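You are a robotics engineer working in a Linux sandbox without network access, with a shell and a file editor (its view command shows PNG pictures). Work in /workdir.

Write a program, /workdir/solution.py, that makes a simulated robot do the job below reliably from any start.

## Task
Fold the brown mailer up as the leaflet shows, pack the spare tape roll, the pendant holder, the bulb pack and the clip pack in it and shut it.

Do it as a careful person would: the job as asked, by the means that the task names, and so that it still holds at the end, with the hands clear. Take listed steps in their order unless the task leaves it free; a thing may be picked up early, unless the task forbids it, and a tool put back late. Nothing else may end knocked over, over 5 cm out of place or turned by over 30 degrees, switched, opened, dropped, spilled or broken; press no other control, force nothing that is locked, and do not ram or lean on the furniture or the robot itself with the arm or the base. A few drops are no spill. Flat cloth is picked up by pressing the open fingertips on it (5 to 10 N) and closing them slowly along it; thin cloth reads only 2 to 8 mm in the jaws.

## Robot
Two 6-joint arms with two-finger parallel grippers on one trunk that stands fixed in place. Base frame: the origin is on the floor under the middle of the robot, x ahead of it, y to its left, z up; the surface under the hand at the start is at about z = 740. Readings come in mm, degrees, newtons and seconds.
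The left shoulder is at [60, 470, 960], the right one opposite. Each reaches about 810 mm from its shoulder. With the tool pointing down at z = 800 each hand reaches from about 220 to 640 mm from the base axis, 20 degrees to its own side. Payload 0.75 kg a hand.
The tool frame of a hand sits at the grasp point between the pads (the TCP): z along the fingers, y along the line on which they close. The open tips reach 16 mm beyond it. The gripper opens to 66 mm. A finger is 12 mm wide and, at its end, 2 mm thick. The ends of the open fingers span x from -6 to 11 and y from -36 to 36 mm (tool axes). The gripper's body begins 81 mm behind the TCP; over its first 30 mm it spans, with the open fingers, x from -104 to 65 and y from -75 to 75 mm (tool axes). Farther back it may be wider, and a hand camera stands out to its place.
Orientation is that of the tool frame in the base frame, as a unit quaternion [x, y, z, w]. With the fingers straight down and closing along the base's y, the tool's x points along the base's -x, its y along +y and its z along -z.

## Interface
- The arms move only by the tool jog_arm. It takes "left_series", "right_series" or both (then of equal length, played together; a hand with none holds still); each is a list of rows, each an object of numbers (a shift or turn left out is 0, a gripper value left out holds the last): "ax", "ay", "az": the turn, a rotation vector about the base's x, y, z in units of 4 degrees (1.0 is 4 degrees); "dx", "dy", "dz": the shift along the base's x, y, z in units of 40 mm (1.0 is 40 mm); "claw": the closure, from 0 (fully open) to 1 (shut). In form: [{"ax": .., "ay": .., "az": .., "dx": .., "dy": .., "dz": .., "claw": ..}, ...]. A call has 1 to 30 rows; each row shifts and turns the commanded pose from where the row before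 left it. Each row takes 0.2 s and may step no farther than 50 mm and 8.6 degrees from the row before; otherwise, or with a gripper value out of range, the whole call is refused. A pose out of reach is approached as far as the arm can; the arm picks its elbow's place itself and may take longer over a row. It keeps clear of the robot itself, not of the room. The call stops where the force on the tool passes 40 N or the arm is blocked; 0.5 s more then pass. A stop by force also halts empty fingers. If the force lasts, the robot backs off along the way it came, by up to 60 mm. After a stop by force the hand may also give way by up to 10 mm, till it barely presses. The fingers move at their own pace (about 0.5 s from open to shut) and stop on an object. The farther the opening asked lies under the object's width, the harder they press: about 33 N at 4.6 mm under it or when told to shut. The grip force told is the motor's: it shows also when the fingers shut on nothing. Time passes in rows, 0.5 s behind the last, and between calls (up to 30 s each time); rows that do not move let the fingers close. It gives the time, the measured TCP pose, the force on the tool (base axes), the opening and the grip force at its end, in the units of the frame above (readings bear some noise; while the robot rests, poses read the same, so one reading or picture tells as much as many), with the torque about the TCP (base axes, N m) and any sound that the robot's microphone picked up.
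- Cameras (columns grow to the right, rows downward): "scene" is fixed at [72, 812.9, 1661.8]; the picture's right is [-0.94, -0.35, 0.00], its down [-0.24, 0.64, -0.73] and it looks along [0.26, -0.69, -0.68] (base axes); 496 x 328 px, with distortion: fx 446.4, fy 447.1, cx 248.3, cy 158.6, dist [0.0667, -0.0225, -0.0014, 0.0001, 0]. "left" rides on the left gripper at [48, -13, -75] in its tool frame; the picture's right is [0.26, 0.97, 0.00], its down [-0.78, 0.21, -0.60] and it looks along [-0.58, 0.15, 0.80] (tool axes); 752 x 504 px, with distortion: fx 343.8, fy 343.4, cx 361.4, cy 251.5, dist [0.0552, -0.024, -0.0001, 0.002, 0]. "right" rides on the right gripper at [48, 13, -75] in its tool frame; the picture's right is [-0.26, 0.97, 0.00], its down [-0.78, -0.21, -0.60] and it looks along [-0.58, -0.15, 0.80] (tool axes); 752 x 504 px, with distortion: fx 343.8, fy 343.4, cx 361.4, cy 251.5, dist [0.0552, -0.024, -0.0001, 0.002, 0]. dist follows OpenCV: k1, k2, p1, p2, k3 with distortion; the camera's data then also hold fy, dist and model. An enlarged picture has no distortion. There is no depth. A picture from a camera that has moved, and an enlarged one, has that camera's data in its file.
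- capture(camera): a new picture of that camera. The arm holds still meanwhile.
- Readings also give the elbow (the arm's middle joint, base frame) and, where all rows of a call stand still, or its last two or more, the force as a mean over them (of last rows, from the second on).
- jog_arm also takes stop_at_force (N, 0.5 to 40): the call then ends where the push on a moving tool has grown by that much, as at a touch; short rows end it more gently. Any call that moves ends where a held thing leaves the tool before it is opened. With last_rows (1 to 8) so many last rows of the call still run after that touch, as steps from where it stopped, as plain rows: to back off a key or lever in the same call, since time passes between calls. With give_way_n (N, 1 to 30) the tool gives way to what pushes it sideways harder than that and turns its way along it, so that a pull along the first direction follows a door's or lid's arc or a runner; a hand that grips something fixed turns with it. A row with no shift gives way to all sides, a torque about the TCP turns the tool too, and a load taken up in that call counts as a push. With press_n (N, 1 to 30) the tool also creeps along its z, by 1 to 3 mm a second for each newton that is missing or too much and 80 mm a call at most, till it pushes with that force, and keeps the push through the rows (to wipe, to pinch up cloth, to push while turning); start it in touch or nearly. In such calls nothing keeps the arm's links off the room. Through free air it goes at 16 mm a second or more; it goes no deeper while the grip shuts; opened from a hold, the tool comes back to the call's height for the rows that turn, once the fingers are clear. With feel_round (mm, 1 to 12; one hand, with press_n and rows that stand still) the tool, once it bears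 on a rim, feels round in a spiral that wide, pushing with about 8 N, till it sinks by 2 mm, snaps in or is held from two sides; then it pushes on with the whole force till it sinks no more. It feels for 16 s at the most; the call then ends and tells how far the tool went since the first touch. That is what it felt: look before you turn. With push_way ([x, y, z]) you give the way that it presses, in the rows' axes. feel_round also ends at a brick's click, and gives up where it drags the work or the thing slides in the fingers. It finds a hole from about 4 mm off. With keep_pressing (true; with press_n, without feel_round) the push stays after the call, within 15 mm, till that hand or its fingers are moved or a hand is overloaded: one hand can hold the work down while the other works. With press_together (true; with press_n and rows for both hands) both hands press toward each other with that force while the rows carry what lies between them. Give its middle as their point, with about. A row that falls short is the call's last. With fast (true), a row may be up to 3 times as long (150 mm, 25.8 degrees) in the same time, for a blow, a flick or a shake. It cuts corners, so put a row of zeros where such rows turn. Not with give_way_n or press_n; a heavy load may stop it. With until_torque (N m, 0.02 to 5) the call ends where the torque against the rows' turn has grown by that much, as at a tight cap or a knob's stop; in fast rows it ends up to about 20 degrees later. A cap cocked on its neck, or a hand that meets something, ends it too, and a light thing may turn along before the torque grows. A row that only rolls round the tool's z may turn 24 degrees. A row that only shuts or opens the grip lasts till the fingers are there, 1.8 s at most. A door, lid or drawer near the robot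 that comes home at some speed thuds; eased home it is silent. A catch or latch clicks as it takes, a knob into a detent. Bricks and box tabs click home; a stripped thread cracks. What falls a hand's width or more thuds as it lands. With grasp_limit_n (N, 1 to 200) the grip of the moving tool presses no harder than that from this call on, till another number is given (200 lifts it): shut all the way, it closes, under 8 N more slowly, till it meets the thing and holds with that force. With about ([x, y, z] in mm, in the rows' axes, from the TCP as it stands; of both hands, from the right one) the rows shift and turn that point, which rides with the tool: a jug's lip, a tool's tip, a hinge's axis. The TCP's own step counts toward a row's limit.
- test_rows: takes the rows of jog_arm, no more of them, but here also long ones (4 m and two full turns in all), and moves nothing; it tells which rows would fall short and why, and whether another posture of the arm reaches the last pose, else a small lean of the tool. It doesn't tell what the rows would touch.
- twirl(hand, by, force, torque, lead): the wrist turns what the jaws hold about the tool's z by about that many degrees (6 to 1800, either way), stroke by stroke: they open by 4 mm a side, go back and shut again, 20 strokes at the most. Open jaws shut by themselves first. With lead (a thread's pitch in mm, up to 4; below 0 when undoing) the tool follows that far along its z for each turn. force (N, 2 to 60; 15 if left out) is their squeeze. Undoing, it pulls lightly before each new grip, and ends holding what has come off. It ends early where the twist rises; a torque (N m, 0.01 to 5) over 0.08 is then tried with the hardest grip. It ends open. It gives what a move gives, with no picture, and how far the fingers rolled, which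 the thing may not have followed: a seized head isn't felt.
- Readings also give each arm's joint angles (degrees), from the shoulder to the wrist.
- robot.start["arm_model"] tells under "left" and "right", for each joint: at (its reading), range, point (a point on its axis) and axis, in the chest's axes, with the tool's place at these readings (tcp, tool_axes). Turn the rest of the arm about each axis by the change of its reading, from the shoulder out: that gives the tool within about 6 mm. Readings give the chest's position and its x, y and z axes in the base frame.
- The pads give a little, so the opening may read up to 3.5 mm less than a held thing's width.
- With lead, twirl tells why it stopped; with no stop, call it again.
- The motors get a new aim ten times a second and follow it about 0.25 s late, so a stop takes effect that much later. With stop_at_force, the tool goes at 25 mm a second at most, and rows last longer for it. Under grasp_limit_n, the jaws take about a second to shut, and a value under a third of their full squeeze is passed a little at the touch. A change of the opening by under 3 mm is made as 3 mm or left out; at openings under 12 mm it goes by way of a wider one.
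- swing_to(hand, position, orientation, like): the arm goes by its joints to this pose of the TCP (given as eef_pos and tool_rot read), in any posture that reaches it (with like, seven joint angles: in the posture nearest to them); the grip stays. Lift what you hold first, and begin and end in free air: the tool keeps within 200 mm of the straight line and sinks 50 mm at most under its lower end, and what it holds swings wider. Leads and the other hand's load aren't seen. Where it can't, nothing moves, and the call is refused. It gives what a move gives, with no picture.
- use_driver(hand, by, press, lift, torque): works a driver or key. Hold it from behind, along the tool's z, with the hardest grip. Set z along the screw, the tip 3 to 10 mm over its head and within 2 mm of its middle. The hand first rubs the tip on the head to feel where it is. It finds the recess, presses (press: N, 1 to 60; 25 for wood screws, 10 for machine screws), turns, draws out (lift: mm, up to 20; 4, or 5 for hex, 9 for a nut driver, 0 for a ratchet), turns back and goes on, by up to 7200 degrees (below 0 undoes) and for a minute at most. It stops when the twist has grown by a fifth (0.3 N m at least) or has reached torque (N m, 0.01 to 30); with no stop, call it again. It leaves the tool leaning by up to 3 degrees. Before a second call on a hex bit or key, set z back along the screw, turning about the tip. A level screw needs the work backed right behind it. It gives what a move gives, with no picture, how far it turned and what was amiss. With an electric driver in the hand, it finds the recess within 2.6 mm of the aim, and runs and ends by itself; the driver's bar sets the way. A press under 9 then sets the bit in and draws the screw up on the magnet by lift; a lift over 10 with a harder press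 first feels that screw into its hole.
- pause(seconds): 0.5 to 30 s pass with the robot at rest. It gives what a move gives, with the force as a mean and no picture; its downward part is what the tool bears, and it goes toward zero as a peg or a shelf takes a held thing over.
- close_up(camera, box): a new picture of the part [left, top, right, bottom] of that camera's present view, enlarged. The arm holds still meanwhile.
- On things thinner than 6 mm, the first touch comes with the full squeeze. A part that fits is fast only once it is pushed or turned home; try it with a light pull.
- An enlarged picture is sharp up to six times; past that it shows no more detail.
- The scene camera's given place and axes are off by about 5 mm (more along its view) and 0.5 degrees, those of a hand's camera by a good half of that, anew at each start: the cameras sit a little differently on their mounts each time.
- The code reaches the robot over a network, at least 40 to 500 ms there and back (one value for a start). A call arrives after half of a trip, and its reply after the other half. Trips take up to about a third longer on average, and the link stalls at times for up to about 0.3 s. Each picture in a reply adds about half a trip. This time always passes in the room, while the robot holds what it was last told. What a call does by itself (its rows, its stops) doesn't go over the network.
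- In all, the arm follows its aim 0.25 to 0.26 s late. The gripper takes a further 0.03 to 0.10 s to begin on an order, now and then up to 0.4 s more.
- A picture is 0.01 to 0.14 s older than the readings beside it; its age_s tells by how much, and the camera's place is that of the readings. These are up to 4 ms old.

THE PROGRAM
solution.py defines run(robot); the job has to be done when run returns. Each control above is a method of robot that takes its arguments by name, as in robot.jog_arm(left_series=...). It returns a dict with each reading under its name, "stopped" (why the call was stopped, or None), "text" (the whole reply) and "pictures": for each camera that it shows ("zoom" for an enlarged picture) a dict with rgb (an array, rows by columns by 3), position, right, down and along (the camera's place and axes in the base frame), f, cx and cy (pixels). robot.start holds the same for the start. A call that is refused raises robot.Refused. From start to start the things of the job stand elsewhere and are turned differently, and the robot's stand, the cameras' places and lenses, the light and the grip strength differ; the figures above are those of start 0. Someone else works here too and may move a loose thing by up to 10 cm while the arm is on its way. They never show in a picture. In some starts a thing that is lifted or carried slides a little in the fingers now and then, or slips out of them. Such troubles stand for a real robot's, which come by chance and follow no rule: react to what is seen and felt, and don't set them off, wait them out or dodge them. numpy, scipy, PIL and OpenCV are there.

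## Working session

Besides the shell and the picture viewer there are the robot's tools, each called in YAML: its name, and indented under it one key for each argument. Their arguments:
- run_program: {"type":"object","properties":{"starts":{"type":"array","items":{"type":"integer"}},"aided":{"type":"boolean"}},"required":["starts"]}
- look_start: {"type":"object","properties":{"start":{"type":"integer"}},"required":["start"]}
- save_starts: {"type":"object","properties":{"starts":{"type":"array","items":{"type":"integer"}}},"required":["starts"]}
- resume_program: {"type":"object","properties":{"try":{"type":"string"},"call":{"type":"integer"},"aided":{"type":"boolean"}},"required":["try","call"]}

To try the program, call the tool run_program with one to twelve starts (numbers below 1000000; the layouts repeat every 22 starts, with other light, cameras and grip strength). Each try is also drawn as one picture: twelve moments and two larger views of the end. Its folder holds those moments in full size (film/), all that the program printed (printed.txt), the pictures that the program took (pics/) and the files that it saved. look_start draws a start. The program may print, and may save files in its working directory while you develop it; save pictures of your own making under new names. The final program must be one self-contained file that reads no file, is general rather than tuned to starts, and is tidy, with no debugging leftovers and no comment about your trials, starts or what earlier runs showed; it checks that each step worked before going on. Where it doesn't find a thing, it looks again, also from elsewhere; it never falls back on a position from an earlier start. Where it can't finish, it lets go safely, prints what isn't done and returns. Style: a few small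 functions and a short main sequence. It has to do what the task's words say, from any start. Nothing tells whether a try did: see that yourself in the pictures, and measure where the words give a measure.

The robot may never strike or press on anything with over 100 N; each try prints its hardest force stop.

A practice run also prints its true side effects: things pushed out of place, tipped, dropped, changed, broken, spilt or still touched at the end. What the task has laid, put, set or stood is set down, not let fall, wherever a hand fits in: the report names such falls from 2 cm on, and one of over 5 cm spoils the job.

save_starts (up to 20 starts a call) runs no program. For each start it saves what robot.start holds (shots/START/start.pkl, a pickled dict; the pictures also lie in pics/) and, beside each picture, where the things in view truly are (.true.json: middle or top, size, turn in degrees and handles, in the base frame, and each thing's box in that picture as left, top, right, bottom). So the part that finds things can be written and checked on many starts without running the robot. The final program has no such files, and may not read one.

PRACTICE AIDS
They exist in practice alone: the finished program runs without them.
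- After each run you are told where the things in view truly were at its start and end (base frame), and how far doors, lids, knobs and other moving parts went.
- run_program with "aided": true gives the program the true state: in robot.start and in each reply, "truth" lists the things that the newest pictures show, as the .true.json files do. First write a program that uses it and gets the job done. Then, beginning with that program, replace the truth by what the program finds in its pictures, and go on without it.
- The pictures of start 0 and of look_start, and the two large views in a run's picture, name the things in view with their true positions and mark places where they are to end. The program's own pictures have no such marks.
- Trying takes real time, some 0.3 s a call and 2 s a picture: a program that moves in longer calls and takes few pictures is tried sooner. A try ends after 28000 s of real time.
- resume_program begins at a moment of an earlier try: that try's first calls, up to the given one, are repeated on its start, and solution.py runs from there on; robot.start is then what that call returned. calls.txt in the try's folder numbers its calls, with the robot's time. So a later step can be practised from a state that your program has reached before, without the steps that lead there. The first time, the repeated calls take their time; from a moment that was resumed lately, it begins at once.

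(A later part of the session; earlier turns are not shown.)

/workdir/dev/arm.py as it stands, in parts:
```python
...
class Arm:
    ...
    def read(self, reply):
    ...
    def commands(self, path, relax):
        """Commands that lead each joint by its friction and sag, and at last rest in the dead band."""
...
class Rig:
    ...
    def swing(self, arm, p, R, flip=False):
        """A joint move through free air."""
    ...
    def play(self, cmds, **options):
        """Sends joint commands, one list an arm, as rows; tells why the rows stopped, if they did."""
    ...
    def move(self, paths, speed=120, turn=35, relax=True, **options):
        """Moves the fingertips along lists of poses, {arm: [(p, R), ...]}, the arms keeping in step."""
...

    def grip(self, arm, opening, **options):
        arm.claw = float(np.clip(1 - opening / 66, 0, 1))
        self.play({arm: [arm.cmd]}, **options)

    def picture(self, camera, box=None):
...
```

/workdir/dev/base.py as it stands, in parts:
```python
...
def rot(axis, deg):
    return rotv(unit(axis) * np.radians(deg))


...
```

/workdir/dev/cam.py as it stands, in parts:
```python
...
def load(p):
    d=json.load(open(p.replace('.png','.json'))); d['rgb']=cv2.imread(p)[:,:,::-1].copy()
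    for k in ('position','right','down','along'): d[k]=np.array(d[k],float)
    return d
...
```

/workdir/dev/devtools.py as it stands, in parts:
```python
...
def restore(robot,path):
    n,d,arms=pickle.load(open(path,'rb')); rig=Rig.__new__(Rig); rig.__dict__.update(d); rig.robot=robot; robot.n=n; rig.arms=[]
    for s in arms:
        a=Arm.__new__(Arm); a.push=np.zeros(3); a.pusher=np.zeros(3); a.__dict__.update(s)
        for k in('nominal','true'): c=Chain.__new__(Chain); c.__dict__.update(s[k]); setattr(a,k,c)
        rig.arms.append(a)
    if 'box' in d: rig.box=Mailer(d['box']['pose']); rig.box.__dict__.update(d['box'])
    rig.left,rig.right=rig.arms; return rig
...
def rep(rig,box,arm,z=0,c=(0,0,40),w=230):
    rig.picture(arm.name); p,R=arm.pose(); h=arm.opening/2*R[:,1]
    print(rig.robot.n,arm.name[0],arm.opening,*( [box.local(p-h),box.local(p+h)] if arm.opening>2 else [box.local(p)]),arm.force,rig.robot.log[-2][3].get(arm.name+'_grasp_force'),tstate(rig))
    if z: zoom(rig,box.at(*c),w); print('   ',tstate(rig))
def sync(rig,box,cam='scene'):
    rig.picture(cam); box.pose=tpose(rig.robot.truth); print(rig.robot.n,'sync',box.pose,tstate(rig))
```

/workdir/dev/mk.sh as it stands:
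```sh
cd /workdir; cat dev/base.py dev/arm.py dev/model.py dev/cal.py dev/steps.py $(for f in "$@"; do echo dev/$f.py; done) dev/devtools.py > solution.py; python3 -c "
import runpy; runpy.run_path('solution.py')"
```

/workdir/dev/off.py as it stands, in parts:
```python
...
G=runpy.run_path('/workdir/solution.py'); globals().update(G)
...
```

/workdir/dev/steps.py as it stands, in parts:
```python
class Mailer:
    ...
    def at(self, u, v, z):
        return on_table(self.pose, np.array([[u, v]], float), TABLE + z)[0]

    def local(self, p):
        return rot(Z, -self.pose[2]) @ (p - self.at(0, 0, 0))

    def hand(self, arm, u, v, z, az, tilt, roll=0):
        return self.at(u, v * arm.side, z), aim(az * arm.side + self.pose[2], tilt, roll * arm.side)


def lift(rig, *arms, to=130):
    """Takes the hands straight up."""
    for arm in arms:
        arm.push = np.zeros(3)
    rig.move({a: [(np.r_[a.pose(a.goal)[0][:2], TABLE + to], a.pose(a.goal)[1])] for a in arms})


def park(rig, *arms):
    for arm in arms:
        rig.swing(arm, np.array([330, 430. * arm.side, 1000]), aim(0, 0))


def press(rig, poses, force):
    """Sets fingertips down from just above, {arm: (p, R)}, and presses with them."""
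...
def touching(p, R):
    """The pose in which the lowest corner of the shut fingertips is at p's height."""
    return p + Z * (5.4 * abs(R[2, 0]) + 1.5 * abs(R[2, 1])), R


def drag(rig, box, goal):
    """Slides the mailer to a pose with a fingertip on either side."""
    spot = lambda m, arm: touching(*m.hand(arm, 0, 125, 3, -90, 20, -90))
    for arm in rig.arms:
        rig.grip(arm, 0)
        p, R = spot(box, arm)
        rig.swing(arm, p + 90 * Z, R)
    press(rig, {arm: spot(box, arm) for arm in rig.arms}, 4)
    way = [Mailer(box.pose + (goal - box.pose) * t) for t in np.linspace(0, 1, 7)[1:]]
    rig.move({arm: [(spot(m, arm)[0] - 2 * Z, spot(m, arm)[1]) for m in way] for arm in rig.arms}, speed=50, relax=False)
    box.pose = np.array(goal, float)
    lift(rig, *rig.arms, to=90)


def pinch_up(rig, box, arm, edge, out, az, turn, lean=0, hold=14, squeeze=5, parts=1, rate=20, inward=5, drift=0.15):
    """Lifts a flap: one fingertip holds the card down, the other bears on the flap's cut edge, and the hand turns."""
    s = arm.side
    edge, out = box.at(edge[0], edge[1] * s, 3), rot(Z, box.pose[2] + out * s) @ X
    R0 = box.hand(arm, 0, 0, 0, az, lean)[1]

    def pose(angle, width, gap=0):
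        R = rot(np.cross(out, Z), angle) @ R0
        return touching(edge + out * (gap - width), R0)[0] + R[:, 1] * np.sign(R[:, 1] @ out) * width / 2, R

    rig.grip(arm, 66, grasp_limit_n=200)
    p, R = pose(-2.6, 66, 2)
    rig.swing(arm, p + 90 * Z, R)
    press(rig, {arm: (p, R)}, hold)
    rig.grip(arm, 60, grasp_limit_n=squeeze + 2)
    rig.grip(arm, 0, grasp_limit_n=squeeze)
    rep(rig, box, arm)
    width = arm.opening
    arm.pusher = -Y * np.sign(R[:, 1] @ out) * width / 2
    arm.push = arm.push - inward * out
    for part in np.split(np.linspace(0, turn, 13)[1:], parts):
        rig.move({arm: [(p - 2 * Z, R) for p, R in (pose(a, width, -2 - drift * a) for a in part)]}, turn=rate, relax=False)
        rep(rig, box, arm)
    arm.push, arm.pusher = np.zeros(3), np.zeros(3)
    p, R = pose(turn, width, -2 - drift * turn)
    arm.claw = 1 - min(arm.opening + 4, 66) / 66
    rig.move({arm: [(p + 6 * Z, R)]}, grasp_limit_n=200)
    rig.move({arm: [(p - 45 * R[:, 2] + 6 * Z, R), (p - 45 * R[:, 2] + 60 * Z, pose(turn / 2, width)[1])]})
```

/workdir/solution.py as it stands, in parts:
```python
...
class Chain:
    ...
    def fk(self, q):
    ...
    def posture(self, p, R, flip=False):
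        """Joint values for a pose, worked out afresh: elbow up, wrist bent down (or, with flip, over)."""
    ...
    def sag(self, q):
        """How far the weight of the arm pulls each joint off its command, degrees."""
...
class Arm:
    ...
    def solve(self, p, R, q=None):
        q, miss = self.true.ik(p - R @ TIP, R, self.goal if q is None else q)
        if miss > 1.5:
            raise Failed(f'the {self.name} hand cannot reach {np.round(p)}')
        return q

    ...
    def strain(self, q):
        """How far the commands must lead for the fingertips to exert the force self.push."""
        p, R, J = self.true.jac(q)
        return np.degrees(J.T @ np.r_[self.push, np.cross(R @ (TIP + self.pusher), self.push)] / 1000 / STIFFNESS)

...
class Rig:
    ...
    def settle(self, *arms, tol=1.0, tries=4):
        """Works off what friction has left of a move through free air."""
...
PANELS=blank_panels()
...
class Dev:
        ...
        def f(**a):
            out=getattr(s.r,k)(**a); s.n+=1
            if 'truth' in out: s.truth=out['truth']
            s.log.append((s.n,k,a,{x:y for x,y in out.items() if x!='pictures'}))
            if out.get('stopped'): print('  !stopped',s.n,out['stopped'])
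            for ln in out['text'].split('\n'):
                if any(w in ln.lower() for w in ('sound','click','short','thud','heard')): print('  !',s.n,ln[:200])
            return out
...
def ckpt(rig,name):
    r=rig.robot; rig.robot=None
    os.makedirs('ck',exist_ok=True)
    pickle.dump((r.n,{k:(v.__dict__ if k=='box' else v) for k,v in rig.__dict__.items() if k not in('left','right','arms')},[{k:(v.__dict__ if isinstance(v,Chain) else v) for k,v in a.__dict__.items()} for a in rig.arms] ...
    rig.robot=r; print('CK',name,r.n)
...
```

View /workdir/v/top.png

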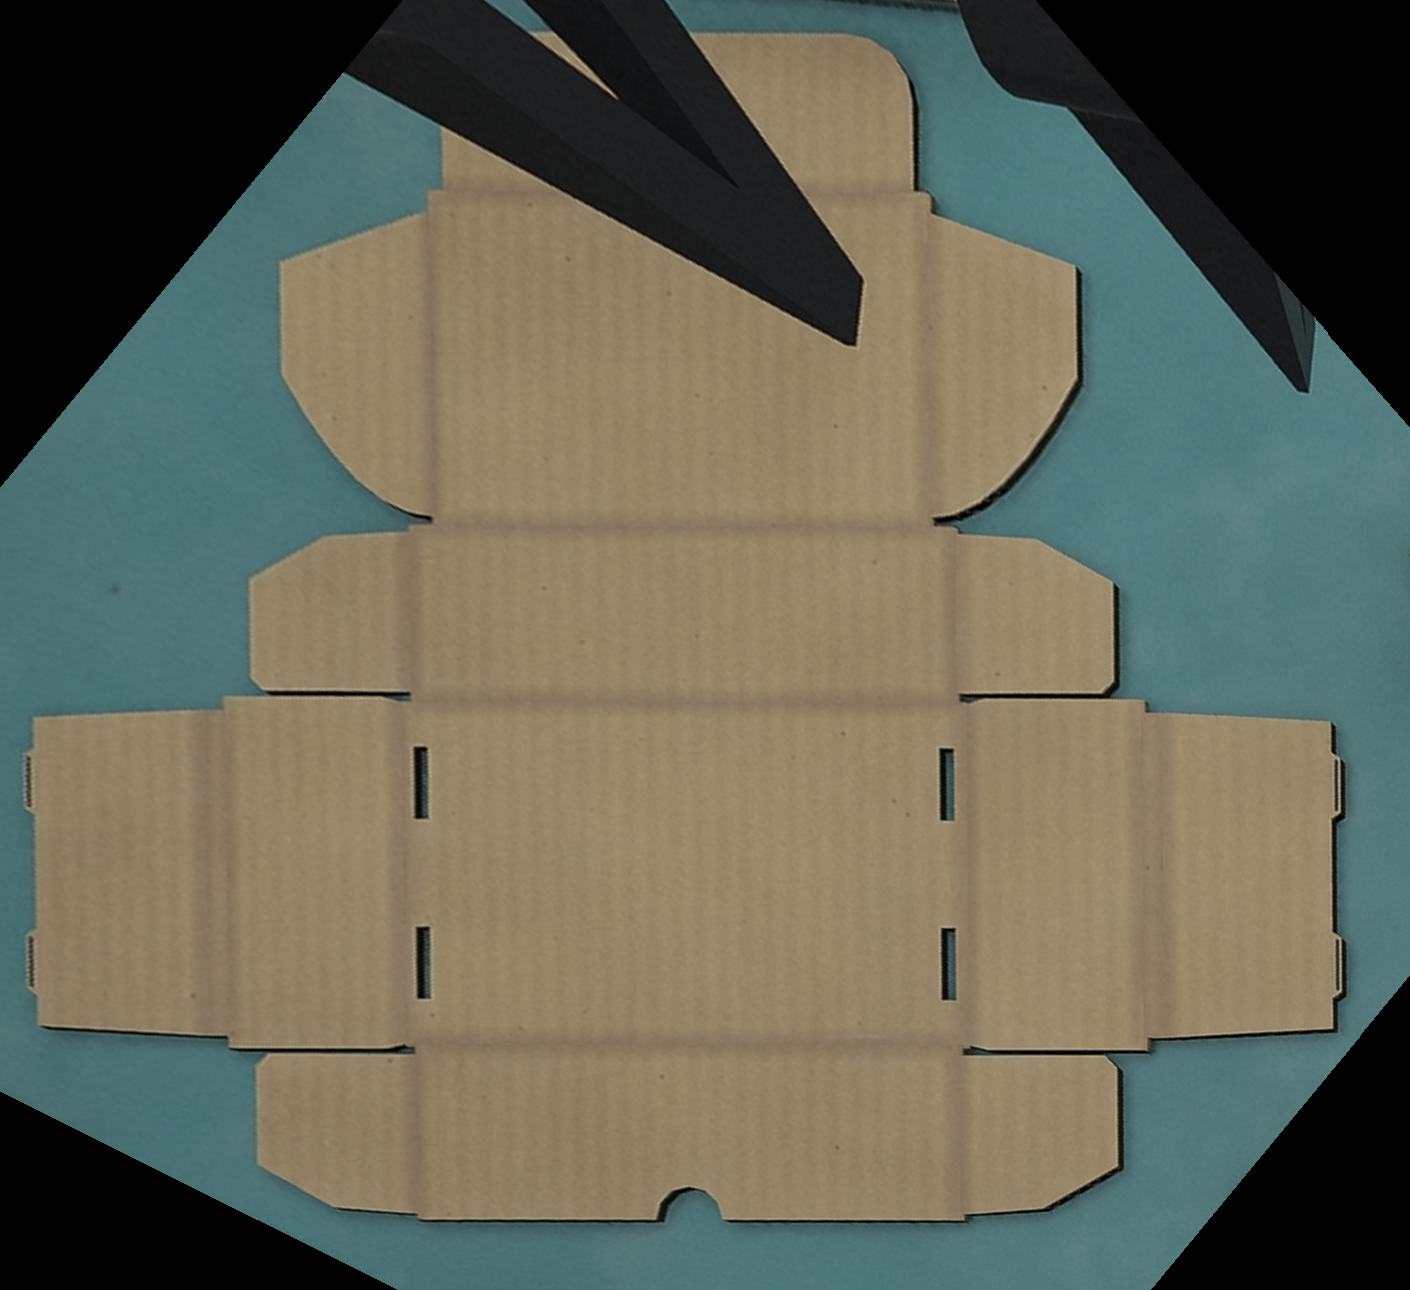

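```bash
cd /workdir && cat runs/029_start13/printed.txt | cut -c1-200; echo; cat runs/027_start13/printed.txt | cut -c1-200 | head -50
```

```text
start 0.0 off -2.03 62.5 [-51.6  69.3   2.1] rot [-0.2 -0.2 -0.1] F [-0.9  0.7 21.3] 5.7 dq [-0.  -0.1  0.  -0.2 -0.2  0. ]
(5, 2) 8.0 off -1.54 62.3 [-51.4  69.1   2.6] rot [-0.5 -0.   0.3] F [-1.2  4.7 16.2] 5.0 dq [-0.1 -0.3  0.3  0.3 -0.4 -0. ]
(9, 2) 12.0 off -1.13 62.1 [-51.4  69.    2.7] rot [-0.4  0.   0.2] F [-4.5  3.4 17.1] 4.5 dq [-0.1 -0.2  0.   0.3 -0.1 -0.1]
(5, 2) 7.3 off -0.88 60.4 [-53.7  69.8   2.4] rot [-0.2  0.3  0.3] F [ 3.3 -4.4  7.4] 4.3 dq [-0.  -0.2  0.1  0.5  0.2 -0. ]
(9, 2) 11.1 off -0.84 60.0 [-53.5  69.8   2.6] rot [ 0.2 -0.1  0.2] F [-5.9  6.  18.4] 7.6 dq [ 0.2 -0.1 -0.1 -0.2  0.2  0.5]
(5, 20) 7.6 off -0.56 60.2 [-53.7  70.    2.6] rot [-0.4  0.7  0.2] F [ 4.3 -6.5 11.3] 7.2 dq [-0.3 -0.3  0.1  1.   0.2 -0.7]
(9, 20) 0.2 off 8.22 46.2 [-56.   70.4   2.8] rot [ 0.2 -0.1 -0.1] F [ 0.6  1.2 13.2] 0.2 dq [-0.3  0.2 -0.6 -0.3  0.5 -0.2]
71 sync [350.6   0.4   2.7] M[351, 0, 742] y3 t0 
start -0.2 off -1.77 61.9 [  0.4 152.5   2. ] rot [-0.3 -0.3 -0. ] F [-0.8 -0.5 22.9] 5.2 dq [ 0.1 -0.2  0.1  0.  -0.3  0. ]
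(5, 2) 4.1 off -2.13 61.8 [  0.1 152.7   2.3] rot [ 0.3 -0.  -0.5] F [-4.   1.9 16.6] 4.6 dq [ 0.1 -0.1 -0.2 -0.3  0.4 -0.2]
(9, 2) 6.1 off -2.16 61.6 [  0.2 152.7   2.3] rot [ 0.1 -0.1 -0.5] F [-3.3  4.4 18. ] 8.2 dq [ 0.  -0.2 -0.  -0.2  0.2 -0.3]
(5, 20) 4.4 off -2.57 60.6 [  0.3 153.8   2.2] rot [ 0.6 -0.3 -0.5] F [ 4.4 -6.1  8.7] 5.1 dq [ 0.2 -0.1 -0.2 -0.8  0.5  0.2]
(9, 20) 8.7 off -7.51 59.7 [  0.1 154.7   2.4] rot [ 0.4 -0.  -0.3] F [-4.2  7.  19.1] 7.6 dq [ 0.  -0.1 -0.1 -0.3  0.5 -0.1]
91 sync [349.4   1.1   2.8] M[349, 1, 742] y3 t0 
start 0.0 off -1.70 63.6 [ 49.  102.8   2.4] rot [-0.2  0.1 -0.5] F [ 0.6 -0.2 22.9] 7.2 dq [ 0.  -0.2  0.1  0.3  0.1 -0.6]
(5, 20) 7.8 off -0.90 63.3 [ 48.7 102.9   2.7] rot [-0.2 -0.1 -0.3] F [ 5.7 -6.1 10.1] 6.4 dq [ 0.  -0.4  0.3  0.  -0.2 -0.3]
(9, 20) 0.0 off 8.84 50.5 [ 50.3 103.2   2.7] rot [-0.   0.2  0.3] F [-0.2 -3.2 12.7] 0.7 dq [ 0.4 -0.5  0.9  0.2 -0.2  0.5]
109 sync [352.4   1.5   2.2] M[352, 1, 742] y2 t0 

59 l 63.1 [  0.7 151.2   2.2] [  0.7 214.2  -0.3] [-0.1 -0.4 20.4] 7.0 M[355, -1, 742] y3 t0 
[  0.7 151.3   2.3] [  0.7 213.6   8.8]
 85.4:[4.6] 86.8:[4.6] 88.1:[4.6] 89.4:[4.7] 90.7:[4.7] 92.1:[4.7] 93.4:[4.7]
76 sync [354.9  -1.    3.1] M[355, -1, 742] y3 t0 
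88 l 60.6 [-115.4   69.8   -0.6] [-54.9  70.    2.2] [-0.8  6.4 24.3] 2.8 M[353, -1, 742] y3 t0 
[-106.8   70.     8.1] [-55.8  70.2   2.6]
 116.5:[0.7]
92 sync [351.2   0.    3.1] M[351, 0, 742] y3 t0 
104 l 63.5 [ 50.1 102.2   2.5] [113.5 101.7  -0.3] [ 3.2 -3.6 23.5] 4.8 M[352, 0, 742] y3 t0 
[ 49.8 102.6   2.6] [112.5 102.7   9.4]
 142.2:[9.2] 143.5:[9.3] 144.8:[9.3] 146.2:[9.3] 147.5:[9.3] 148.8:[9.3] 150.2:[9.3]
121 sync [350.3   1.7   3.8] M[350, 2, 742] y4 t0 
133 l 62.1 [ 51.3 103.2   2.7] [113.3 102.8  -0.1] [-0.8  1.6 21.1] 12.3 M[351, 2, 742] y4 t0 
[ 56.1 105.    2.8] [107.5 104.9   8.8]
 172.5:[0.0]
137 sync [346.2   3.    4.2] M[346, 3, 741] y4 t0 
```

```bash
cd /workdir
python3 - <<'E'
import re
s=open('dev/arm.py').read()
s=s.replace('''    def grip(self, arm, opening, **options):
        arm.claw = float(np.clip(1 - opening / 66, 0, 1))
        self.play({arm: [arm.cmd]}, **options)
''','''    def grip(self, arms, opening, limit=200):
        for arm in arms:
            arm.claw = float(np.clip(1 - opening / 66, 0, 1))
        self.play({arm: [arm.cmd] for arm in arms}, grasp_limit_n=limit)
''')
open('dev/arm.py','w').write(s)
s=open('dev/steps.py').read()
s=s[:s.index('def pinch_up')].replace('rig.grip(arm, 0)','rig.grip([arm], 0)')
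s+='''def pinch_up(rig, box, arms, edge, out, az, turn, rise=0, hold=14, squeeze=6, rate=30, parts=1):
    """Lifts a flap: one fingertip holds the card down, the other bears on the flap's cut edge, and the hand turns."""
    def pose(arm, angle, width, gap=0):
        way = rot(Z, box.pose[2] + out * arm.side) @ X
        R = rot(np.cross(way, Z), angle) @ box.hand(arm, 0, 0, 0, az, 0)[1]
        across = np.sign(R[:, 1] @ way) * width / 2
        arm.pusher = -Y * across * (angle > 0)
        return box.at(edge[0], edge[1] * arm.side, 3) + way * (gap - width) + R[:, 1] * across, R

    rig.grip(arms, 66)
    for arm in arms:
        p, R = pose(arm, -2.4, 66, 2.5)
        rig.swing(arm, p + 70 * Z, R)
    press(rig, {arm: pose(arm, -2.4, 66, 2.5) for arm in arms}, hold)
    rig.grip(arms, 60, squeeze + 1)
    rig.grip(arms, 0, squeeze)
    held = {}
    for arm in arms:
        way = rot(Z, box.pose[2] + out * arm.side) @ X
        held[arm] = arm.opening, (arm.pose()[0] - pose(arm, 0, arm.opening)[0]) @ way
        rep(rig, box, arm)
    for part in np.split(np.linspace(0, turn, 13)[1:], parts):
        rig.move({arm: [(p - 2 * Z, R) for p, R in (pose(arm, a, *held[arm]) for a in part)] for arm in arms}, turn=rate, relax=False)
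        for arm in arms:
            rep(rig, box, arm)
    ends = {arm: pose(arm, turn, *held[arm]) for arm in arms}
    for arm in arms:
        arm.push, arm.pusher = np.zeros(3), np.zeros(3)
        arm.claw = 1 - min(arm.opening + 4, 66) / 66
    rig.move({arm: [(p + 6 * Z, R)] for arm, (p, R) in ends.items()}, grasp_limit_n=200)
    rig.move({arm: [(p - 45 * R[:, 2] + 6 * Z, R), (p - 45 * R[:, 2] + 60 * Z, pose(arm, turn / 2, 0)[1])] for arm, (p, R) in ends.items()})
'''
open('dev/steps.py','w').write(s)
E
cat > dev/exp8.py <<'E'
def main(robot):
    rig=restore(robot,'/workdir/runs/024_start13/ck_drag.pkl'); box=rig.box
    L,R=rig.arms
    pinch_up(rig,box,[L,R],(112,103),0,-90,36,parts=3); sync(rig,box,'left')
    pinch_up(rig,box,[L,R],(-114.5,75),180,-90,36,parts=3); sync(rig,box,'left')
E
sh dev/mk.sh exp8
```

```text
(no output)
```

resume_program:
  try: "024_start13"
  call: 48
  aided: true

```text
start 13: the program ran to its end; ended at 71 s after 3 calls; force stops 0; side effects: none; picture: runs/030_start13/film.png
truly, at the start (base frame, mm): brown mailer middle [342.0, -2.0, 741.0], turned -79.0 degrees; spare tape roll middle [335.0, 346.0, 748.0], turned 62.0 degrees; brown mailer inside top [346.0, -1.0, 743.0], turned -79.0 degrees; pendant holder middle [542.0, 233.0, 756.0], turned -69.0 degrees; bulb pack middle [413.0, -310.0, 755.0], turned -80.0 degrees; clip pack middle [509.0, -315.0, 751.0], turned -84.0 degrees; brown mailer right outer wall middle [366.0, -122.0, 741.0], turned to -0.0 degrees (shut 90.0, open 0.0); brown mailer right front ear middle [282.0, -131.0, 741.0], turned to -0.0 degrees (shut 90.0, open 0.0); brown mailer right wall top middle [372.0, -154.0, 741.0], turned to 0.0 degrees (shut 90.0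, open 0.0); brown mailer right inner wall middle [378.0, -185.0, 741.0], turned to 0.0 degrees (shut 90.0, open 0.0); brown mailer right back ear middle [447.0, -98.0, 741.0], turned to 0.0 degrees (shut 90.0, open 0.0); brown mailer front wall middle [259.0, -18.0, 741.0], turned to 0.0 degrees (shut 90.0, open 0.0); brown mailer back wall middle [427.0, 14.0, 741.0], turned to -0.0 degrees (shut 90.0, open 0.0); brown mailer right lid wing middle [529.0, -71.0, 741.0], turned to 0.0 degrees (shut 90.0, open 0.0); brown mailer left front ear middle [238.0, 95.0, 741.0], turned to -0.0 degrees (shut 90.0, open 0.0); brown mailer left outer wall middle [319.0, 118.0, 741.0], turned to -0.0 degrees (shut 90.0, open 0.0)
truly, at the end (base frame, mm): brown mailer middle [355.0, -1.0, 742.0], turned -87.0 degrees; spare tape roll middle [335.0, 346.0, 748.0], turned 62.0 degrees; brown mailer inside top [359.0, -1.0, 743.0], turned -87.0 degrees; pendant holder middle [542.0, 233.0, 756.0], turned -69.0 degrees; bulb pack middle [413.0, -310.0, 755.0], turned -80.0 degrees; clip pack middle [509.0, -315.0, 751.0], turned -84.0 degrees; brown mailer left back ear middle [433.0, 118.0, 742.0], turned to 0.0 degrees (shut 90.0, open 0.0); brown mailer left outer wall middle [349.0, 121.0, 742.0], turned to 0.0 degrees (shut 90.0, open 0.0); brown mailer left lid wing middle [520.0, 111.0, 742.0], turned to 0.0 degrees (shut 90.0, open 0.0); brown mailer left wall top middle [347.0, 154.0, 742.0], turned to 0.1 degrees (shut 90.0, open 0.0); brown mailer back wall middle [441.0, 3.0, 742.0], turned to -0.0 degrees (shut 90.0, open 0.0); brown mailer left inner wall middle [346.0, 186.0, 742.0], turned to 0.0 degrees (shut 90.0, open 0.0); brown mailer lid middle [524.0, 8.0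, 742.0], turned to 0.0 degrees (shut 90.0, open 0.0); brown mailer left front ear middle [265.0, 110.0, 742.0], turned to 0.0 degrees (shut 90.0, open 0.0); brown mailer tuck flap middle [604.0, 12.0, 742.0], turned to 0.0 degrees (shut 90.0, open 0.0); brown mailer right back ear middle [445.0, -111.0, 742.0], turned to 0.0 degrees (shut 90.0, open 0.0)
truly, parts that move: brown mailer right outer wall turns from 90 (shut) to 0 (open) degrees: -0 at the start, -0 to -0 on the way, -0 at the end; brown mailer right front ear turns from 90 (shut) to 0 (open) degrees: -0 at the start, -0 to -0 on the way, 0 at the end; brown mailer right wall top turns from 90 (shut) to 0 (open) degrees: 0 at the start, 0 to 0 on the way, 0 at the end; brown mailer right inner wall turns from 90 (shut) to 0 (open) degrees: 0 at the start, 0 to 0 on the way, 0 at the end; brown mailer right back ear turns from 90 (shut) to 0 (open) degrees: 0 at the start, 0 to 0 on the way, 0 at the end; brown mailer front wall turns from 90 (shut) to 0 (open) degrees: 0 at the start, 0 to 0 on the way, 0 at the end; brown mailer back wall turns from 90 (shut) to 0 (open) degrees: -0 at the start, -0 to -0 on the way, -0 at the end; brown mailer right lid wing turns from 90 (shut) to 0 (open) degrees: 0 at the start, 0 to 0 on the way, 0 at the end
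t_link.py", line 68, in call
           ~~~~~~~~~~~~^^
Refused: it found no way there; nothing moved

During handling of the above exception, another exception occurred:

Traceback (most recent call last):
  File "solution.py", line 594, in run
    try: main(dev)
         ~~~~^^^^^
  File "solution.py", line 538, in main
    pinch_up(rig,box,[L,R],(112,103),0,-90,36,parts=3); sync(rig,box,'left')
    ~~~~~~~~^^^^^^^^^^^^^^^^^^^^^^^^^^^^^^^^^^^^^^^^^^
  File "solution.py", line 516, in pinch_up
    rig.swing(arm, p + 70 * Z, R)
    ~~~~~~~~~^^^^^^^^^^^^^^^^^^^^
  File "solution.py", line 217, in swing
    raise Failed(f'no way for the {arm.name} arm to {np.round(p)}: {why}')
<run_path>.Failed: no way for the right arm to [442. -99. 812.]: it found no way there; nothing moved
```

```bash
cd /workdir && cat dev/off.py && cat > dev/fake.py <<'E'
"""dry run of solution.py: perfect arms, no pictures; reports table/platform/hand clearances"""
import sys, runpy, numpy as np, pickle, traceback
from scipy.spatial import cKDTree
src=open('/workdir/solution.py').read(); G={'__name__':'sol'}; exec(compile(src,'solution.py','exec'),G)
def hull(op):
    P=[]
    for d in np.arange(10,96,10):
        w=6+22*min(d,70)/70; t=min(1.5+20.5*d/50,25)
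        P+=[(x+2.9*(d<30),s*(op/2+t),d) for x in(-w,w) for s in(-1,1)]
    P+=[(x,y,d) for x in(-22,22) for y in np.linspace(-75,75,7) for d in(95,122)]
    P+=[(x,y,d) for x in(45,65) for y in(-30,0,30) for d in(85,105)]
    P+=[(x,y,d) for x in(-104,-70,-40) for y in(-22,22) for d in(125,165)]
    P+=[(x,y,d) for x in(-30,30) for y in(-30,30) for d in(150,185,216,245)]
    P=np.array(P,float); P[:,2]=16-P[:,2]; return P
def pts(a,q):
    p,R=a.true.fk(q)[:2]; return p+hull(66*(1-a.claw))@R.T
worst={}
def check(rig,qs):
    P={a:pts(a,qs.get(a,a.q)) for a in rig.arms}
    fr=[f for f in traceback.extract_stack() if f.filename=='solution.py'][:2]; key='/'.join(f'{f.name}:{f.lineno}' for f in fr)
    out={'hands':cKDTree(P[rig.left]).query(P[rig.right])[0].min()-25}
    for a in qs:
        out['table'+a.name[0]]=P[a][:,2].min()-742; out['platform'+a.name[0]]=np.maximum(188-P[a][:,0],-1e9).__neg__().clip(None,1e9).__array__()[P[a][:,2]<843].min() if (P[a][:,2]<843).any() else 99
    for k,v in out.items():
        if v<0: worst[(key,k)]=min(worst.get((key,k),0),round(v))
Rig=G['Rig']
def play(rig,cmds,**o):
    n=max(len(c) for c in cmds.values()); rig.robot.n+=1; rig.robot.rows+=n
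    for k in range(n):
        check(rig,{a:(lambda c:c+a.true.sag(c)-a.strain(c))(c[min(k,len(c)-1)]) for a,c in cmds.items()})
    for a,c in cmds.items(): a.cmd=c[-1]; a.q=a.goal.copy(); a.opening=62. if o.get('grasp_limit_n',200)<20 else 66*(1-a.claw)
def swing(rig,arm,p,R,flip=False):
    q=arm.solve(p,R,arm.nominal.posture(p-R@G['TIP'],R,flip)); rig.robot.n+=1
    if '-q' in sys.argv: print('swing',arm.name,np.round(q))
    arm.q=arm.goal=arm.cmd=q; check(rig,{arm:q})
Rig.play=play; Rig.swing=swing; Rig.picture=lambda *a,**k:None
for k in('rep','sync','zoom','ckpt','shot'): G[k]=lambda *a,**k:None
G['tstate']=lambda *a:''; G['tangle']=lambda *a:0
class Rb:
    n=0;rows=0;start=pickle.load(open('/workdir/shots/13/start.pkl','rb')); truth=[]
    class Refused(Exception): pass
rb=Rb()
try: G['main'](rb)
except Exception: print(traceback.format_exc()[-700:])
print('dry ok, rows',rb.rows,worst)
E
sed -i 's/(112,103),0,-90/(112,103),0,90/; s/(-114.5,75),180,-90/(-114.5,80),180,90/' dev/exp8.py; sh dev/mk.sh exp8; python3 dev/fake.py -q
```

```text
import runpy,pickle,sys
import numpy as np
G=runpy.run_path('/workdir/solution.py'); globals().update(G)
st=pickle.load(open('/workdir/shots/13/start.pkl','rb'))
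L,R=Arm('left',st),Arm('right',st)
swing left [ 43.  43.  70.   2.  70. 133.]
swing right [ 43.  46.  62.   2.  75. 132.]
ch_up
    rig.move({arm: [(p - 2 * Z, R) for p, R in (pose(arm, a, *held[arm]) for a in part)] for arm in arms}, turn=rate, relax=False)
    ~~~~~~~~^^^^^^^^^^^^^^^^^^^^^^^^^^^^^^^^^^^^^^^^^^^^^^^^^^^^^^^^^^^^^^^^^^^^^^^^^^^^^^^^^^^^^^^^^^^^^^^^^^^^^^^^^^^^^^^^^^^^^^
  File "solution.py", line 240, in move
    lines = {arm: arm.line(poses, speed, turn) for arm, poses in paths.items()}
                  ~~~~~~~~^^^^^^^^^^^^^^^^^^^^
  File "solution.py", line 157, in line
    q = self.solve(p0 + (p - p0) * t, rotv(w * t) @ R0, q)
  File "solution.py", line 147, in solve
    raise Failed(f'the {self.name} hand cannot reach {np.round(p)}')
sol.Failed: the left hand cannot reach [427. 106. 756.]

dry ok, rows 18 {('main:538/pinch_up:517', 'tablel'): -4, ('main:538/pinch_up:517', 'tabler'): -5, ('main:538/pinch_up:518', 'tablel'): -4, ('main:538/pinch_up:518', 'tabler'): -4, ('main:538/pinch_up:519', 'tablel'): -3, ('main:538/pinch_up:519', 'tabler'): -3}
```

```bash
cd /workdir && python3 - <<'E'
s=open('dev/fake.py').read()
s=s.replace("(lambda c:c+a.true.sag(c)-a.strain(c))(c[min(k,len(c)-1)])","c[min(k,len(c)-1)]")
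s=s.replace("Rig.play=play;","""def commands(a,path,relax):
    a.goal=path[-1]; return list(path)
G['Arm'].commands=commands
Rig.play=play;""")
s=s.replace("print(traceback.format_exc()[-700:])","print([f'{f.name}:{f.lineno}' for f in traceback.extract_tb(sys.exc_info()[2])][1:],traceback.format_exc().splitlines()[-1])")
open('dev/fake.py','w').write(s)
s=open('dev/arm.py').read()
s=s.replace("cannot reach {np.round(p)}'","cannot reach {np.round(p)} {np.round(q)}'")
open('dev/arm.py','w').write(s)
E
sh dev/mk.sh exp8; python3 dev/fake.py
```

```text
['main:538', 'pinch_up:526', 'move:240', 'line:157', 'solve:147'] sol.Failed: the left hand cannot reach [427. 106. 756.] [ 55.  39.  95. -45.  38. 173.]
dry ok, rows 16 {}
```

```bash
cd /workdir && cat > dev/exp8.py <<'E'
def main(robot):
    rig=restore(robot,'/workdir/runs/024_start13/ck_drag.pkl'); box=rig.box
    L,R=rig.arms
    pinch_up(rig,box,[L,R],(112,103),0,90,21,parts=1); sync(rig,box,'left')
    pinch_up(rig,box,[L,R],(-114.5,80),180,90,24,parts=1); sync(rig,box,'left')
    pinch_up(rig,box,[L,R],(-114.5,80),180,90,48,parts=2); sync(rig,box,'left')
    park(rig,R)
    pinch_up(rig,box,[L],(112,103),0,-90,48,parts=2); sync(rig,box,'left')
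E
sh dev/mk.sh exp8; python3 dev/fake.py
```

```text
dry ok, rows 108 {('main:539/pinch_up:517', 'platforml'): -1, ('main:539/pinch_up:518', 'platforml'): -1, ('main:539/pinch_up:519', 'platforml'): -1, ('main:540/pinch_up:517', 'platforml'): -1, ('main:540/pinch_up:518', 'platforml'): -1, ('main:540/pinch_up:519', 'platforml'): -1}
```

resume_program:
  try: "024_start13"
  call: 48
  aided: true

```text
start 13: the program ran to its end; ended at 183 s after 80 calls; force stops 0; side effects: none; picture: runs/031_start13/film.png
truly, at the start (base frame, mm): brown mailer middle [342.0, -2.0, 741.0], turned -79.0 degrees; spare tape roll middle [335.0, 346.0, 748.0], turned 62.0 degrees; brown mailer inside top [346.0, -1.0, 743.0], turned -79.0 degrees; pendant holder middle [542.0, 233.0, 756.0], turned -69.0 degrees; bulb pack middle [413.0, -310.0, 755.0], turned -80.0 degrees; clip pack middle [509.0, -315.0, 751.0], turned -84.0 degrees; brown mailer right outer wall middle [366.0, -122.0, 741.0], turned to -0.0 degrees (shut 90.0, open 0.0); brown mailer right front ear middle [282.0, -131.0, 741.0], turned to -0.0 degrees (shut 90.0, open 0.0); brown mailer right wall top middle [372.0, -154.0, 741.0], turned to 0.0 degrees (shut 90.0, open 0.0); brown mailer right inner wall middle [378.0, -185.0, 741.0], turned to 0.0 degrees (shut 90.0, open 0.0); brown mailer right back ear middle [447.0, -98.0, 741.0], turned to 0.0 degrees (shut 90.0, open 0.0); brown mailer front wall middle [259.0, -18.0, 741.0], turned to 0.0 degrees (shut 90.0, open 0.0); brown mailer back wall middle [427.0, 14.0, 741.0], turned to -0.0 degrees (shut 90.0, open 0.0); brown mailer right lid wing middle [529.0, -71.0, 741.0], turned to 0.0 degrees (shut 90.0, open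 0.0); brown mailer left front ear middle [238.0, 95.0, 741.0], turned to -0.0 degrees (shut 90.0, open 0.0); brown mailer left outer wall middle [319.0, 118.0, 741.0], turned to -0.0 degrees (shut 90.0, open 0.0)
truly, at the end (base frame, mm): brown mailer middle [359.0, 4.0, 742.0], turned -87.0 degrees; brown mailer inside top [363.0, 4.0, 743.0], turned -87.0 degrees; pendant holder middle [542.0, 233.0, 756.0], turned -69.0 degrees; bulb pack middle [413.0, -310.0, 755.0], turned -80.0 degrees; clip pack middle [509.0, -315.0, 751.0], turned -84.0 degrees; brown mailer left outer wall middle [352.0, 127.0, 742.0], turned to -0.0 degrees (shut 90.0, open 0.0); brown mailer left back ear middle [437.0, 123.0, 742.0], turned to 0.4 degrees (shut 90.0, open 0.0); brown mailer left wall top middle [351.0, 159.0, 742.0], turned to 0.1 degrees (shut 90.0, open 0.0); brown mailer left front ear middle [272.0, 115.0, 754.0], turned to 0.0 degrees (shut 90.0, open 0.0); brown mailer left inner wall middle [349.0, 191.0, 742.0], turned to -0.0 degrees (shut 90.0, open 0.0); brown mailer back wall middle [444.0, 9.0, 742.0], turned to 0.1 degrees (shut 90.0, open 0.0); brown mailer front wall middle [277.0, 0.0, 754.0], turned to 26.7 degrees (shut 90.0, open 0.0); brown mailer left lid wing middle [523.0, 116.0, 742.0], turned to 0.8 degrees (shut 90.0, open 0.0); brown mailer lid middle [528.0, 13.0, 742.0], turned to -0.1 degrees (shut 90.0, open 0.0); brown mailer right back ear middle [449.0, -106.0, 742.0], turned to 0.7 degrees (shut 90.0, open 0.0); brown mailer right outer wall middle [365.0, -118.0, 742.0], turned to 0.0 degrees (shut 90.0, open 0.0)
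truly, parts that move: brown mailer right outer wall turns from 90 (shut) to 0 (open) degrees: -0 at the start, -0 to -0 on the way, 0 at the end; brown mailer right front ear turns from 90 (shut) to 0 (open) degrees: -0 at the start, -0 to -0 on the way, 0 at the end; brown mailer right wall top turns from 90 (shut) to 0 (open) degrees: 0 at the start, 0 to 0.1 on the way, 0.1 at the end; brown mailer right inner wall turns from 90 (shut) to 0 (open) degrees: 0 at the start, 0 to 0 on the way, -0 at the end; brown mailer right back ear turns from 90 (shut) to 0 (open) degrees: 0 at the start, 0 to 0.7 on the way, 0.7 at the end; brown mailer front wall turns from 90 (shut) to 0 (open) degrees: 0 at the start, 0 to 57.6 on the way, 26.7 at the end; brown mailer back wall turns from 90 (shut) to 0 (open) degrees: -0 at the start, -0 to 0.4 on the way, 0.1 at the end; brown mailer right lid wing turns from 90 (shut) to 0 (open) degrees: 0 at the start, 0 to 0.9 on the way, 0.8 at the end
61 l 64.0 [113.2 102.3  -0.1] [ 49.2 102.7   2.5] [ 0.1 -0.2 20.2] 7.2 M[355, -1, 742] y3 t0 
62 r 60.0 [  50.8 -102.4    2.1] [ 110.7 -101.7   -0.2] [ 2.7  2.5 21.3] None M[355, -1, 742] y3 t0 
64 l 38.2 [ 87.8 104.4  15.6] [ 51.7 103.6   3.1] [ 2.3 -4.   2.6] 0.0 M[357, -1, 742] y3 t0 
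65 r 32.9 [  53.3 -102.3    2.8] [  84.3 -103.    13.6] [1.2 3.9 6.9] None M[358, -1, 742] y3 t0 
68 sync [355.9  -1.    3.1] M[356, -1, 742] y3 t0 
78 l 62.1 [-53.5  78.5   2.1] [-115.5   78.1   -0.6] [-1.6 -1.  18.8] 4.2 M[355, -1, 742] y3 t0 
79 r 60.4 [-115.3  -77.3    0.9] [-54.9 -77.8   3.5] [-0.1  3.5 22.8] None M[355, -1, 742] y3 t0 
81 l 59.3 [-53.9  78.1   3.1] [-108.8   79.3   25.5] [-7.1 -1.2 16.8] 5.9 M[355, -1, 741] y3 t0 front=25
82 r 59.3 [-109.7  -78.8   26. ] [-54.8 -78.1   3.5] [-9.3 -3.2 16.8] None M[355, -1, 741] y3 t0 front=25
85 sync [355.4  -0.7   3.3] M[355, -1, 742] y3 t0 front=7
98 l 61.9 [-51.5  79.3   2.2] [-113.4   79.2   -0.5] [ 0.1  2.9 22.4] 7.7 M[354, -1, 742] y3 t0 front=7
99 r 62.3 [-115.9  -79.5    0.7] [-53.7 -79.4   3.3] [-3.8 -5.7 22.6] None M[354, -1, 742] y3 t0 front=7
101 l 60.2 [-51.1  78.9   3.3] [-106.9   79.6   26. ] [-7.5  0.4 16.3] 7.0 M[354, -1, 741] y3 t0 front=34
102 r 60.0 [-109.1  -79.9   26.3] [-53.5 -79.3   3.5] [-7.9 -3.4 17.7] None M[354, -1, 741] y3 t0 front=34
104 l 57.6 [-50.1  78.6   3.8] [-92.   80.2  43.4] [-12.9  -1.7  22.4] 5.3 M[355, -1, 741] y3 t0 front=58
105 r 57.8 [-94.  -80.6  43.9] [-52.2 -79.6   3.9] [-14.4  -3.2  24.5] None M[355, -1, 741] y3 t0 front=58
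108 sync [357.6  -1.2   3.4] M[358, -1, 742] y3 t0 front=27
121 l 63.3 [ 49.4 102.1   2.4] [112.6 101.7  -0.2] [-1.5  1.2 18.8] 7.0 M[358, -1, 742] y3 t0 front=27
123 l 39.3 [ 50.6 103.4   3.1] [ 87.  104.9  17.8] [ 2.8 -4.1  7.4] 0.1 M[359, -1, 742] y3 t0 front=27
125 l 0.0 [ 56.6 113.3   3. ] [ 1.9 -3.   5.6] 1.9 M[359, 3, 742] y3 t0 front=27
128 sync [358.7   4.    3. ] M[359, 4, 742] y3 t0 front=27
```

```bash
cd /workdir
python3 - <<'E'
s=open('dev/steps.py').read()
s=s.replace('''    def local(self, p):''','''    def frames(self, **bent):
        """For each panel, the turn and shift that take its flat (u, v, height over the card's middle) into the room."""
        out = {'base': (rot(Z, self.pose[2]), self.at(0, 0, 1.5))}
        for name, (parent, hinge, way, _) in PANELS.items():
            if parent:
                (R, t), a = out[parent], np.r_[hinge, 0]
                turn = rot(np.cross(np.r_[way, 0], Z), bent.get(name, self.angles[name]))
                out[name] = R @ turn, t + R @ (a - turn @ a)
        return out

    def on(self, panel, u, v, h, **bent):
        R, t = self.frames(**bent)[panel]
        return R @ [u, v, h] + t

    def local(self, p):''')
s+='''

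def pin(rig, box, arm, u, v, az, tilt, roll, force=12):
    """Holds the card down with shut fingertips."""
    p, R = touching(*box.hand(arm, u, v, 3, az, tilt, roll))
    rig.grip([arm], 0)
    rig.swing(arm, p + 100 * Z, R)
    press(rig, {arm: (p, R)}, force)


def finger(p, R, opening, sign):
    """The hand's pose that puts one fingertip (at sign along the tool's y) at p."""
    return p - R[:, 1] * sign * opening / 2, R
'''
open('dev/steps.py','w').write(s)
E
cat > dev/exp9.py <<'E'
def scoop(rig,box,arm,wall,top,r=42):
    s=arm.side; w=1 if wall=='back' else -1
    def pose(v,a,h=-1.5):
        R=box.hand(arm,0,0,0,-90,60,-90-w*min(a,90)*ROLL)[1]
        return finger(box.on(wall,w*(56.5+r),v*s,h,**{wall:a}),R,66,SG*s)
    R0=box.hand(arm,0,0,0,-90,60,-90)[1]
    global SG,ROLL
    SG=-np.sign(R0[2,1])*s
    ROLL=1
    if (pose(84,90)[1][:,1]*SG*s)@(rot(Z,box.pose[2])@X)*w<0: ROLL=-1
    print('SG',SG,'ROLL',ROLL)
    rig.grip([arm],66)
    p,R=pose(150,0,2)
    rig.swing(arm,p+60*Z,R)
    rig.move({arm:[(p+3*Z,R)]}); rig.settle(arm,tol=.7); rig.move({arm:[(p,R)]}); rig.settle(arm,tol=.7)
    rep(rig,box,arm)
    rig.move({arm:[pose(130,0,2),pose(105,0,3),pose(84,0,3)]},speed=40,relax=False); rep(rig,box,arm,1)
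    for a0,a1 in((10,45),(55,top)):
        rig.move({arm:[pose(82,a) for a in np.linspace(a0,a1,7)]},speed=60,relax=False); rep(rig,box,arm,1)
    rig.move({arm:[pose(82,a) for a in np.linspace(top,55,5)]+[pose(160,55)]})
    lift(rig,arm)
def main(robot):
    rig=restore(robot,'/workdir/runs/024_start13/ck_drag.pkl'); box=rig.box
    L,R=rig.arms
    pinch_up(rig,box,[L],(80,142.3),90,0,25); sync(rig,box,'left')
    pin(rig,box,R,0,45,-70,45,90,14)
    ckpt(rig,'pin')
    scoop(rig,box,L,'back',110); sync(rig,box,'left'); ckpt(rig,'back')
E
sh dev/mk.sh exp9; python3 dev/fake.py -q
```

```text
swing left [43. 39. 76.  2. 64. 42.]
['main:586', 'pinch_up:548', 'move:240', 'line:157', 'solve:147'] sol.Failed: the left hand cannot reach [430.  93. 803.] [ 51.  68.  21. -16. 110.  48.]
dry ok, rows 21 {}
```

```bash
cd /workdir && python3 - <<'E'
s=open('dev/steps.py').read()
s=s.replace("[(p - 45 * R[:, 2] + 6 * Z, R), (p - 45 * R[:, 2] + 60 * Z, pose(arm, turn / 2, 0)[1])]","[(p - 12 * R[:, 2] + 20 * Z, pose(arm, turn * .8, 0)[1]), (p + 70 * Z, pose(arm, 0, 0)[1])]")
open('dev/steps.py','w').write(s)
E
sh dev/mk.sh exp9; python3 dev/fake.py -q
```

```text
swing left [43. 39. 76.  2. 64. 42.]
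swing right [ 47.  23. 113.  85.  20. 170.]
SG 1.0 ROLL -1
swing left [ 21.  34. 107.  87.  53. -46.]
dry ok, rows 84 {}
```

```bash
cd /workdir && sed -i 's/pin(rig,box,R,0,45,-70,45,90,14)/pin(rig,box,R,-5,40,-55,45,0,14)/' dev/exp9.py; sh dev/mk.sh exp9; python3 dev/fake.py -q
```

```text
swing left [43. 39. 76.  2. 64. 42.]
swing right [  54.   21.  115.  109.    5. -108.]
SG 1.0 ROLL -1
swing left [ 21.  34. 107.  87.  53. -46.]
dry ok, rows 84 {}
```

resume_program:
  try: "024_start13"
  call: 48
  aided: true

```text
start 13: the program ran to its end; ended at 142 s after 51 calls; force stops 0; side effects: spares is still touched; picture: runs/032_start13/film.png
truly, at the start (base frame, mm): brown mailer middle [342.0, -2.0, 741.0], turned -79.0 degrees; spare tape roll middle [335.0, 346.0, 748.0], turned 62.0 degrees; brown mailer inside top [346.0, -1.0, 743.0], turned -79.0 degrees; pendant holder middle [542.0, 233.0, 756.0], turned -69.0 degrees; bulb pack middle [413.0, -310.0, 755.0], turned -80.0 degrees; clip pack middle [509.0, -315.0, 751.0], turned -84.0 degrees; brown mailer right outer wall middle [366.0, -122.0, 741.0], turned to -0.0 degrees (shut 90.0, open 0.0); brown mailer right front ear middle [282.0, -131.0, 741.0], turned to -0.0 degrees (shut 90.0, open 0.0); brown mailer right wall top middle [372.0, -154.0, 741.0], turned to 0.0 degrees (shut 90.0, open 0.0); brown mailer right inner wall middle [378.0, -185.0, 741.0], turned to 0.0 degrees (shut 90.0, open 0.0); brown mailer right back ear middle [447.0, -98.0, 741.0], turned to 0.0 degrees (shut 90.0, open 0.0); brown mailer front wall middle [259.0, -18.0, 741.0], turned to 0.0 degrees (shut 90.0, open 0.0); brown mailer back wall middle [427.0, 14.0, 741.0], turned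 to -0.0 degrees (shut 90.0, open 0.0); brown mailer right lid wing middle [529.0, -71.0, 741.0], turned to 0.0 degrees (shut 90.0, open 0.0); brown mailer left front ear middle [238.0, 95.0, 741.0], turned to -0.0 degrees (shut 90.0, open 0.0); brown mailer left outer wall middle [319.0, 118.0, 741.0], turned to -0.0 degrees (shut 90.0, open 0.0)
truly, at the end (base frame, mm): brown mailer middle [354.0, -2.0, 741.0], turned -86.0 degrees; spare tape roll middle [335.0, 346.0, 748.0], turned 62.0 degrees; brown mailer inside top [358.0, -2.0, 743.0], turned -86.0 degrees; pendant holder middle [542.0, 233.0, 756.0], turned -69.0 degrees; bulb pack middle [413.0, -310.0, 755.0], turned -80.0 degrees; clip pack middle [509.0, -315.0, 751.0], turned -84.0 degrees; brown mailer right outer wall middle [362.0, -124.0, 742.0], turned to 0.0 degrees (shut 90.0, open 0.0); brown mailer front wall middle [269.0, -7.0, 742.0], turned to 0.0 degrees (shut 90.0, open 0.0); brown mailer back wall middle [432.0, 3.0, 761.0], turned to 41.0 degrees (shut 90.0, open 0.0); brown mailer right front ear middle [277.0, -122.0, 742.0], turned to 0.0 degrees (shut 90.0, open 0.0); brown mailer right back ear middle [438.0, -112.0, 760.0], turned to 0.0 degrees (shut 90.0, open 0.0); brown mailer right wall top middle [364.0, -157.0, 742.0], turned to 0.0 degrees (shut 90.0, open 0.0); brown mailer left lid wing middle [489.0, 110.0, 816.0], turned to 1.2 degrees (shut 90.0, open 0.0); brown mailer left back ear middle [420.0, 117.0, 764.0], turned to 13.4 degrees (shut 90.0, open 0.0); brown mailer right inner wall middle [366.0, -188.0, 742.0], turned to -0.0 degrees (shut 90.0, open 0.0); brown mailer left wall top middle [344.0, 153.0, 742.0], turned to 0.1 degrees (shut 90.0, open 0.0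)
truly, parts that move: brown mailer right outer wall turns from 90 (shut) to 0 (open) degrees: -0 at the start, -0 to -0 on the way, 0 at the end; brown mailer right front ear turns from 90 (shut) to 0 (open) degrees: -0 at the start, -0 to -0 on the way, 0 at the end; brown mailer right wall top turns from 90 (shut) to 0 (open) degrees: 0 at the start, 0 to 0 on the way, 0 at the end; brown mailer right inner wall turns from 90 (shut) to 0 (open) degrees: 0 at the start, 0 to 0 on the way, -0 at the end; brown mailer right back ear turns from 90 (shut) to 0 (open) degrees: 0 at the start, 0 to 0 on the way, 0 at the end; brown mailer front wall turns from 90 (shut) to 0 (open) degrees: 0 at the start, 0 to 0 on the way, 0 at the end; brown mailer back wall turns from 90 (shut) to 0 (open) degrees: -0 at the start, -0 to 93 on the way, 41 at the end; brown mailer right lid wing turns from 90 (shut) to 0 (open) degrees: 0 at the start, 0 to 0 on the way, 0 at the end
60 l 64.0 [80.5 78.8  2.4] [ 81.  142.8  -0.5] [ 0.5 -0.6 18.2] 3.8 M[355, 0, 742] y3 t0 
62 l 61.6 [80.7 78.2  2.9] [ 80.8 134.7  27.4] [-5.4 12.3 18. ] 6.3 M[355, 0, 742] y3 t0 bearL=32
65 sync [354.6  -1.1   3.3] M[355, -1, 742] y3 t0 bearL=11
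CK pin 74
SG 1.0 ROLL -1
87 l 65.5 [ 99.  117.2  59.7] [ 98.9 149.8   2.9] [ 1.2 -0.3 -1.5] 0.1 M[355, -1, 741] y3 t0 bearL=11
89 l 65.9 [102.6  56.2  58.6] [102.4  89.5   1.7] [-5.9  8.4  1.1] 1.2 M[355, -2, 741] y3 t0 back=2 bearL=29
    M[355, -2, 741] y3 t0 back=2 bearL=29
92 l 65.9 [48.  65.8 61.1] [93.3 91.1 20.4] [ 9.7  0.3 -9.5] 1.9 M[354, -2, 741] y3 t0 back=31 bearL=29
    M[354, -2, 741] y3 t0 back=31 bearL=29
95 l 65.9 [-9.8 89.1 40.6] [56.1 92.  40.3] [ 9.4  5.3 -4.5] 2.0 M[354, -2, 741] y3 t0 back=93 bearL=15
    M[354, -2, 741] y3 t0 back=93 bearL=15
99 sync [353.6  -2.    4. ] M[354, -2, 741] y4 t0 back=41 bearL=13 wingL=1
CK back 99
```

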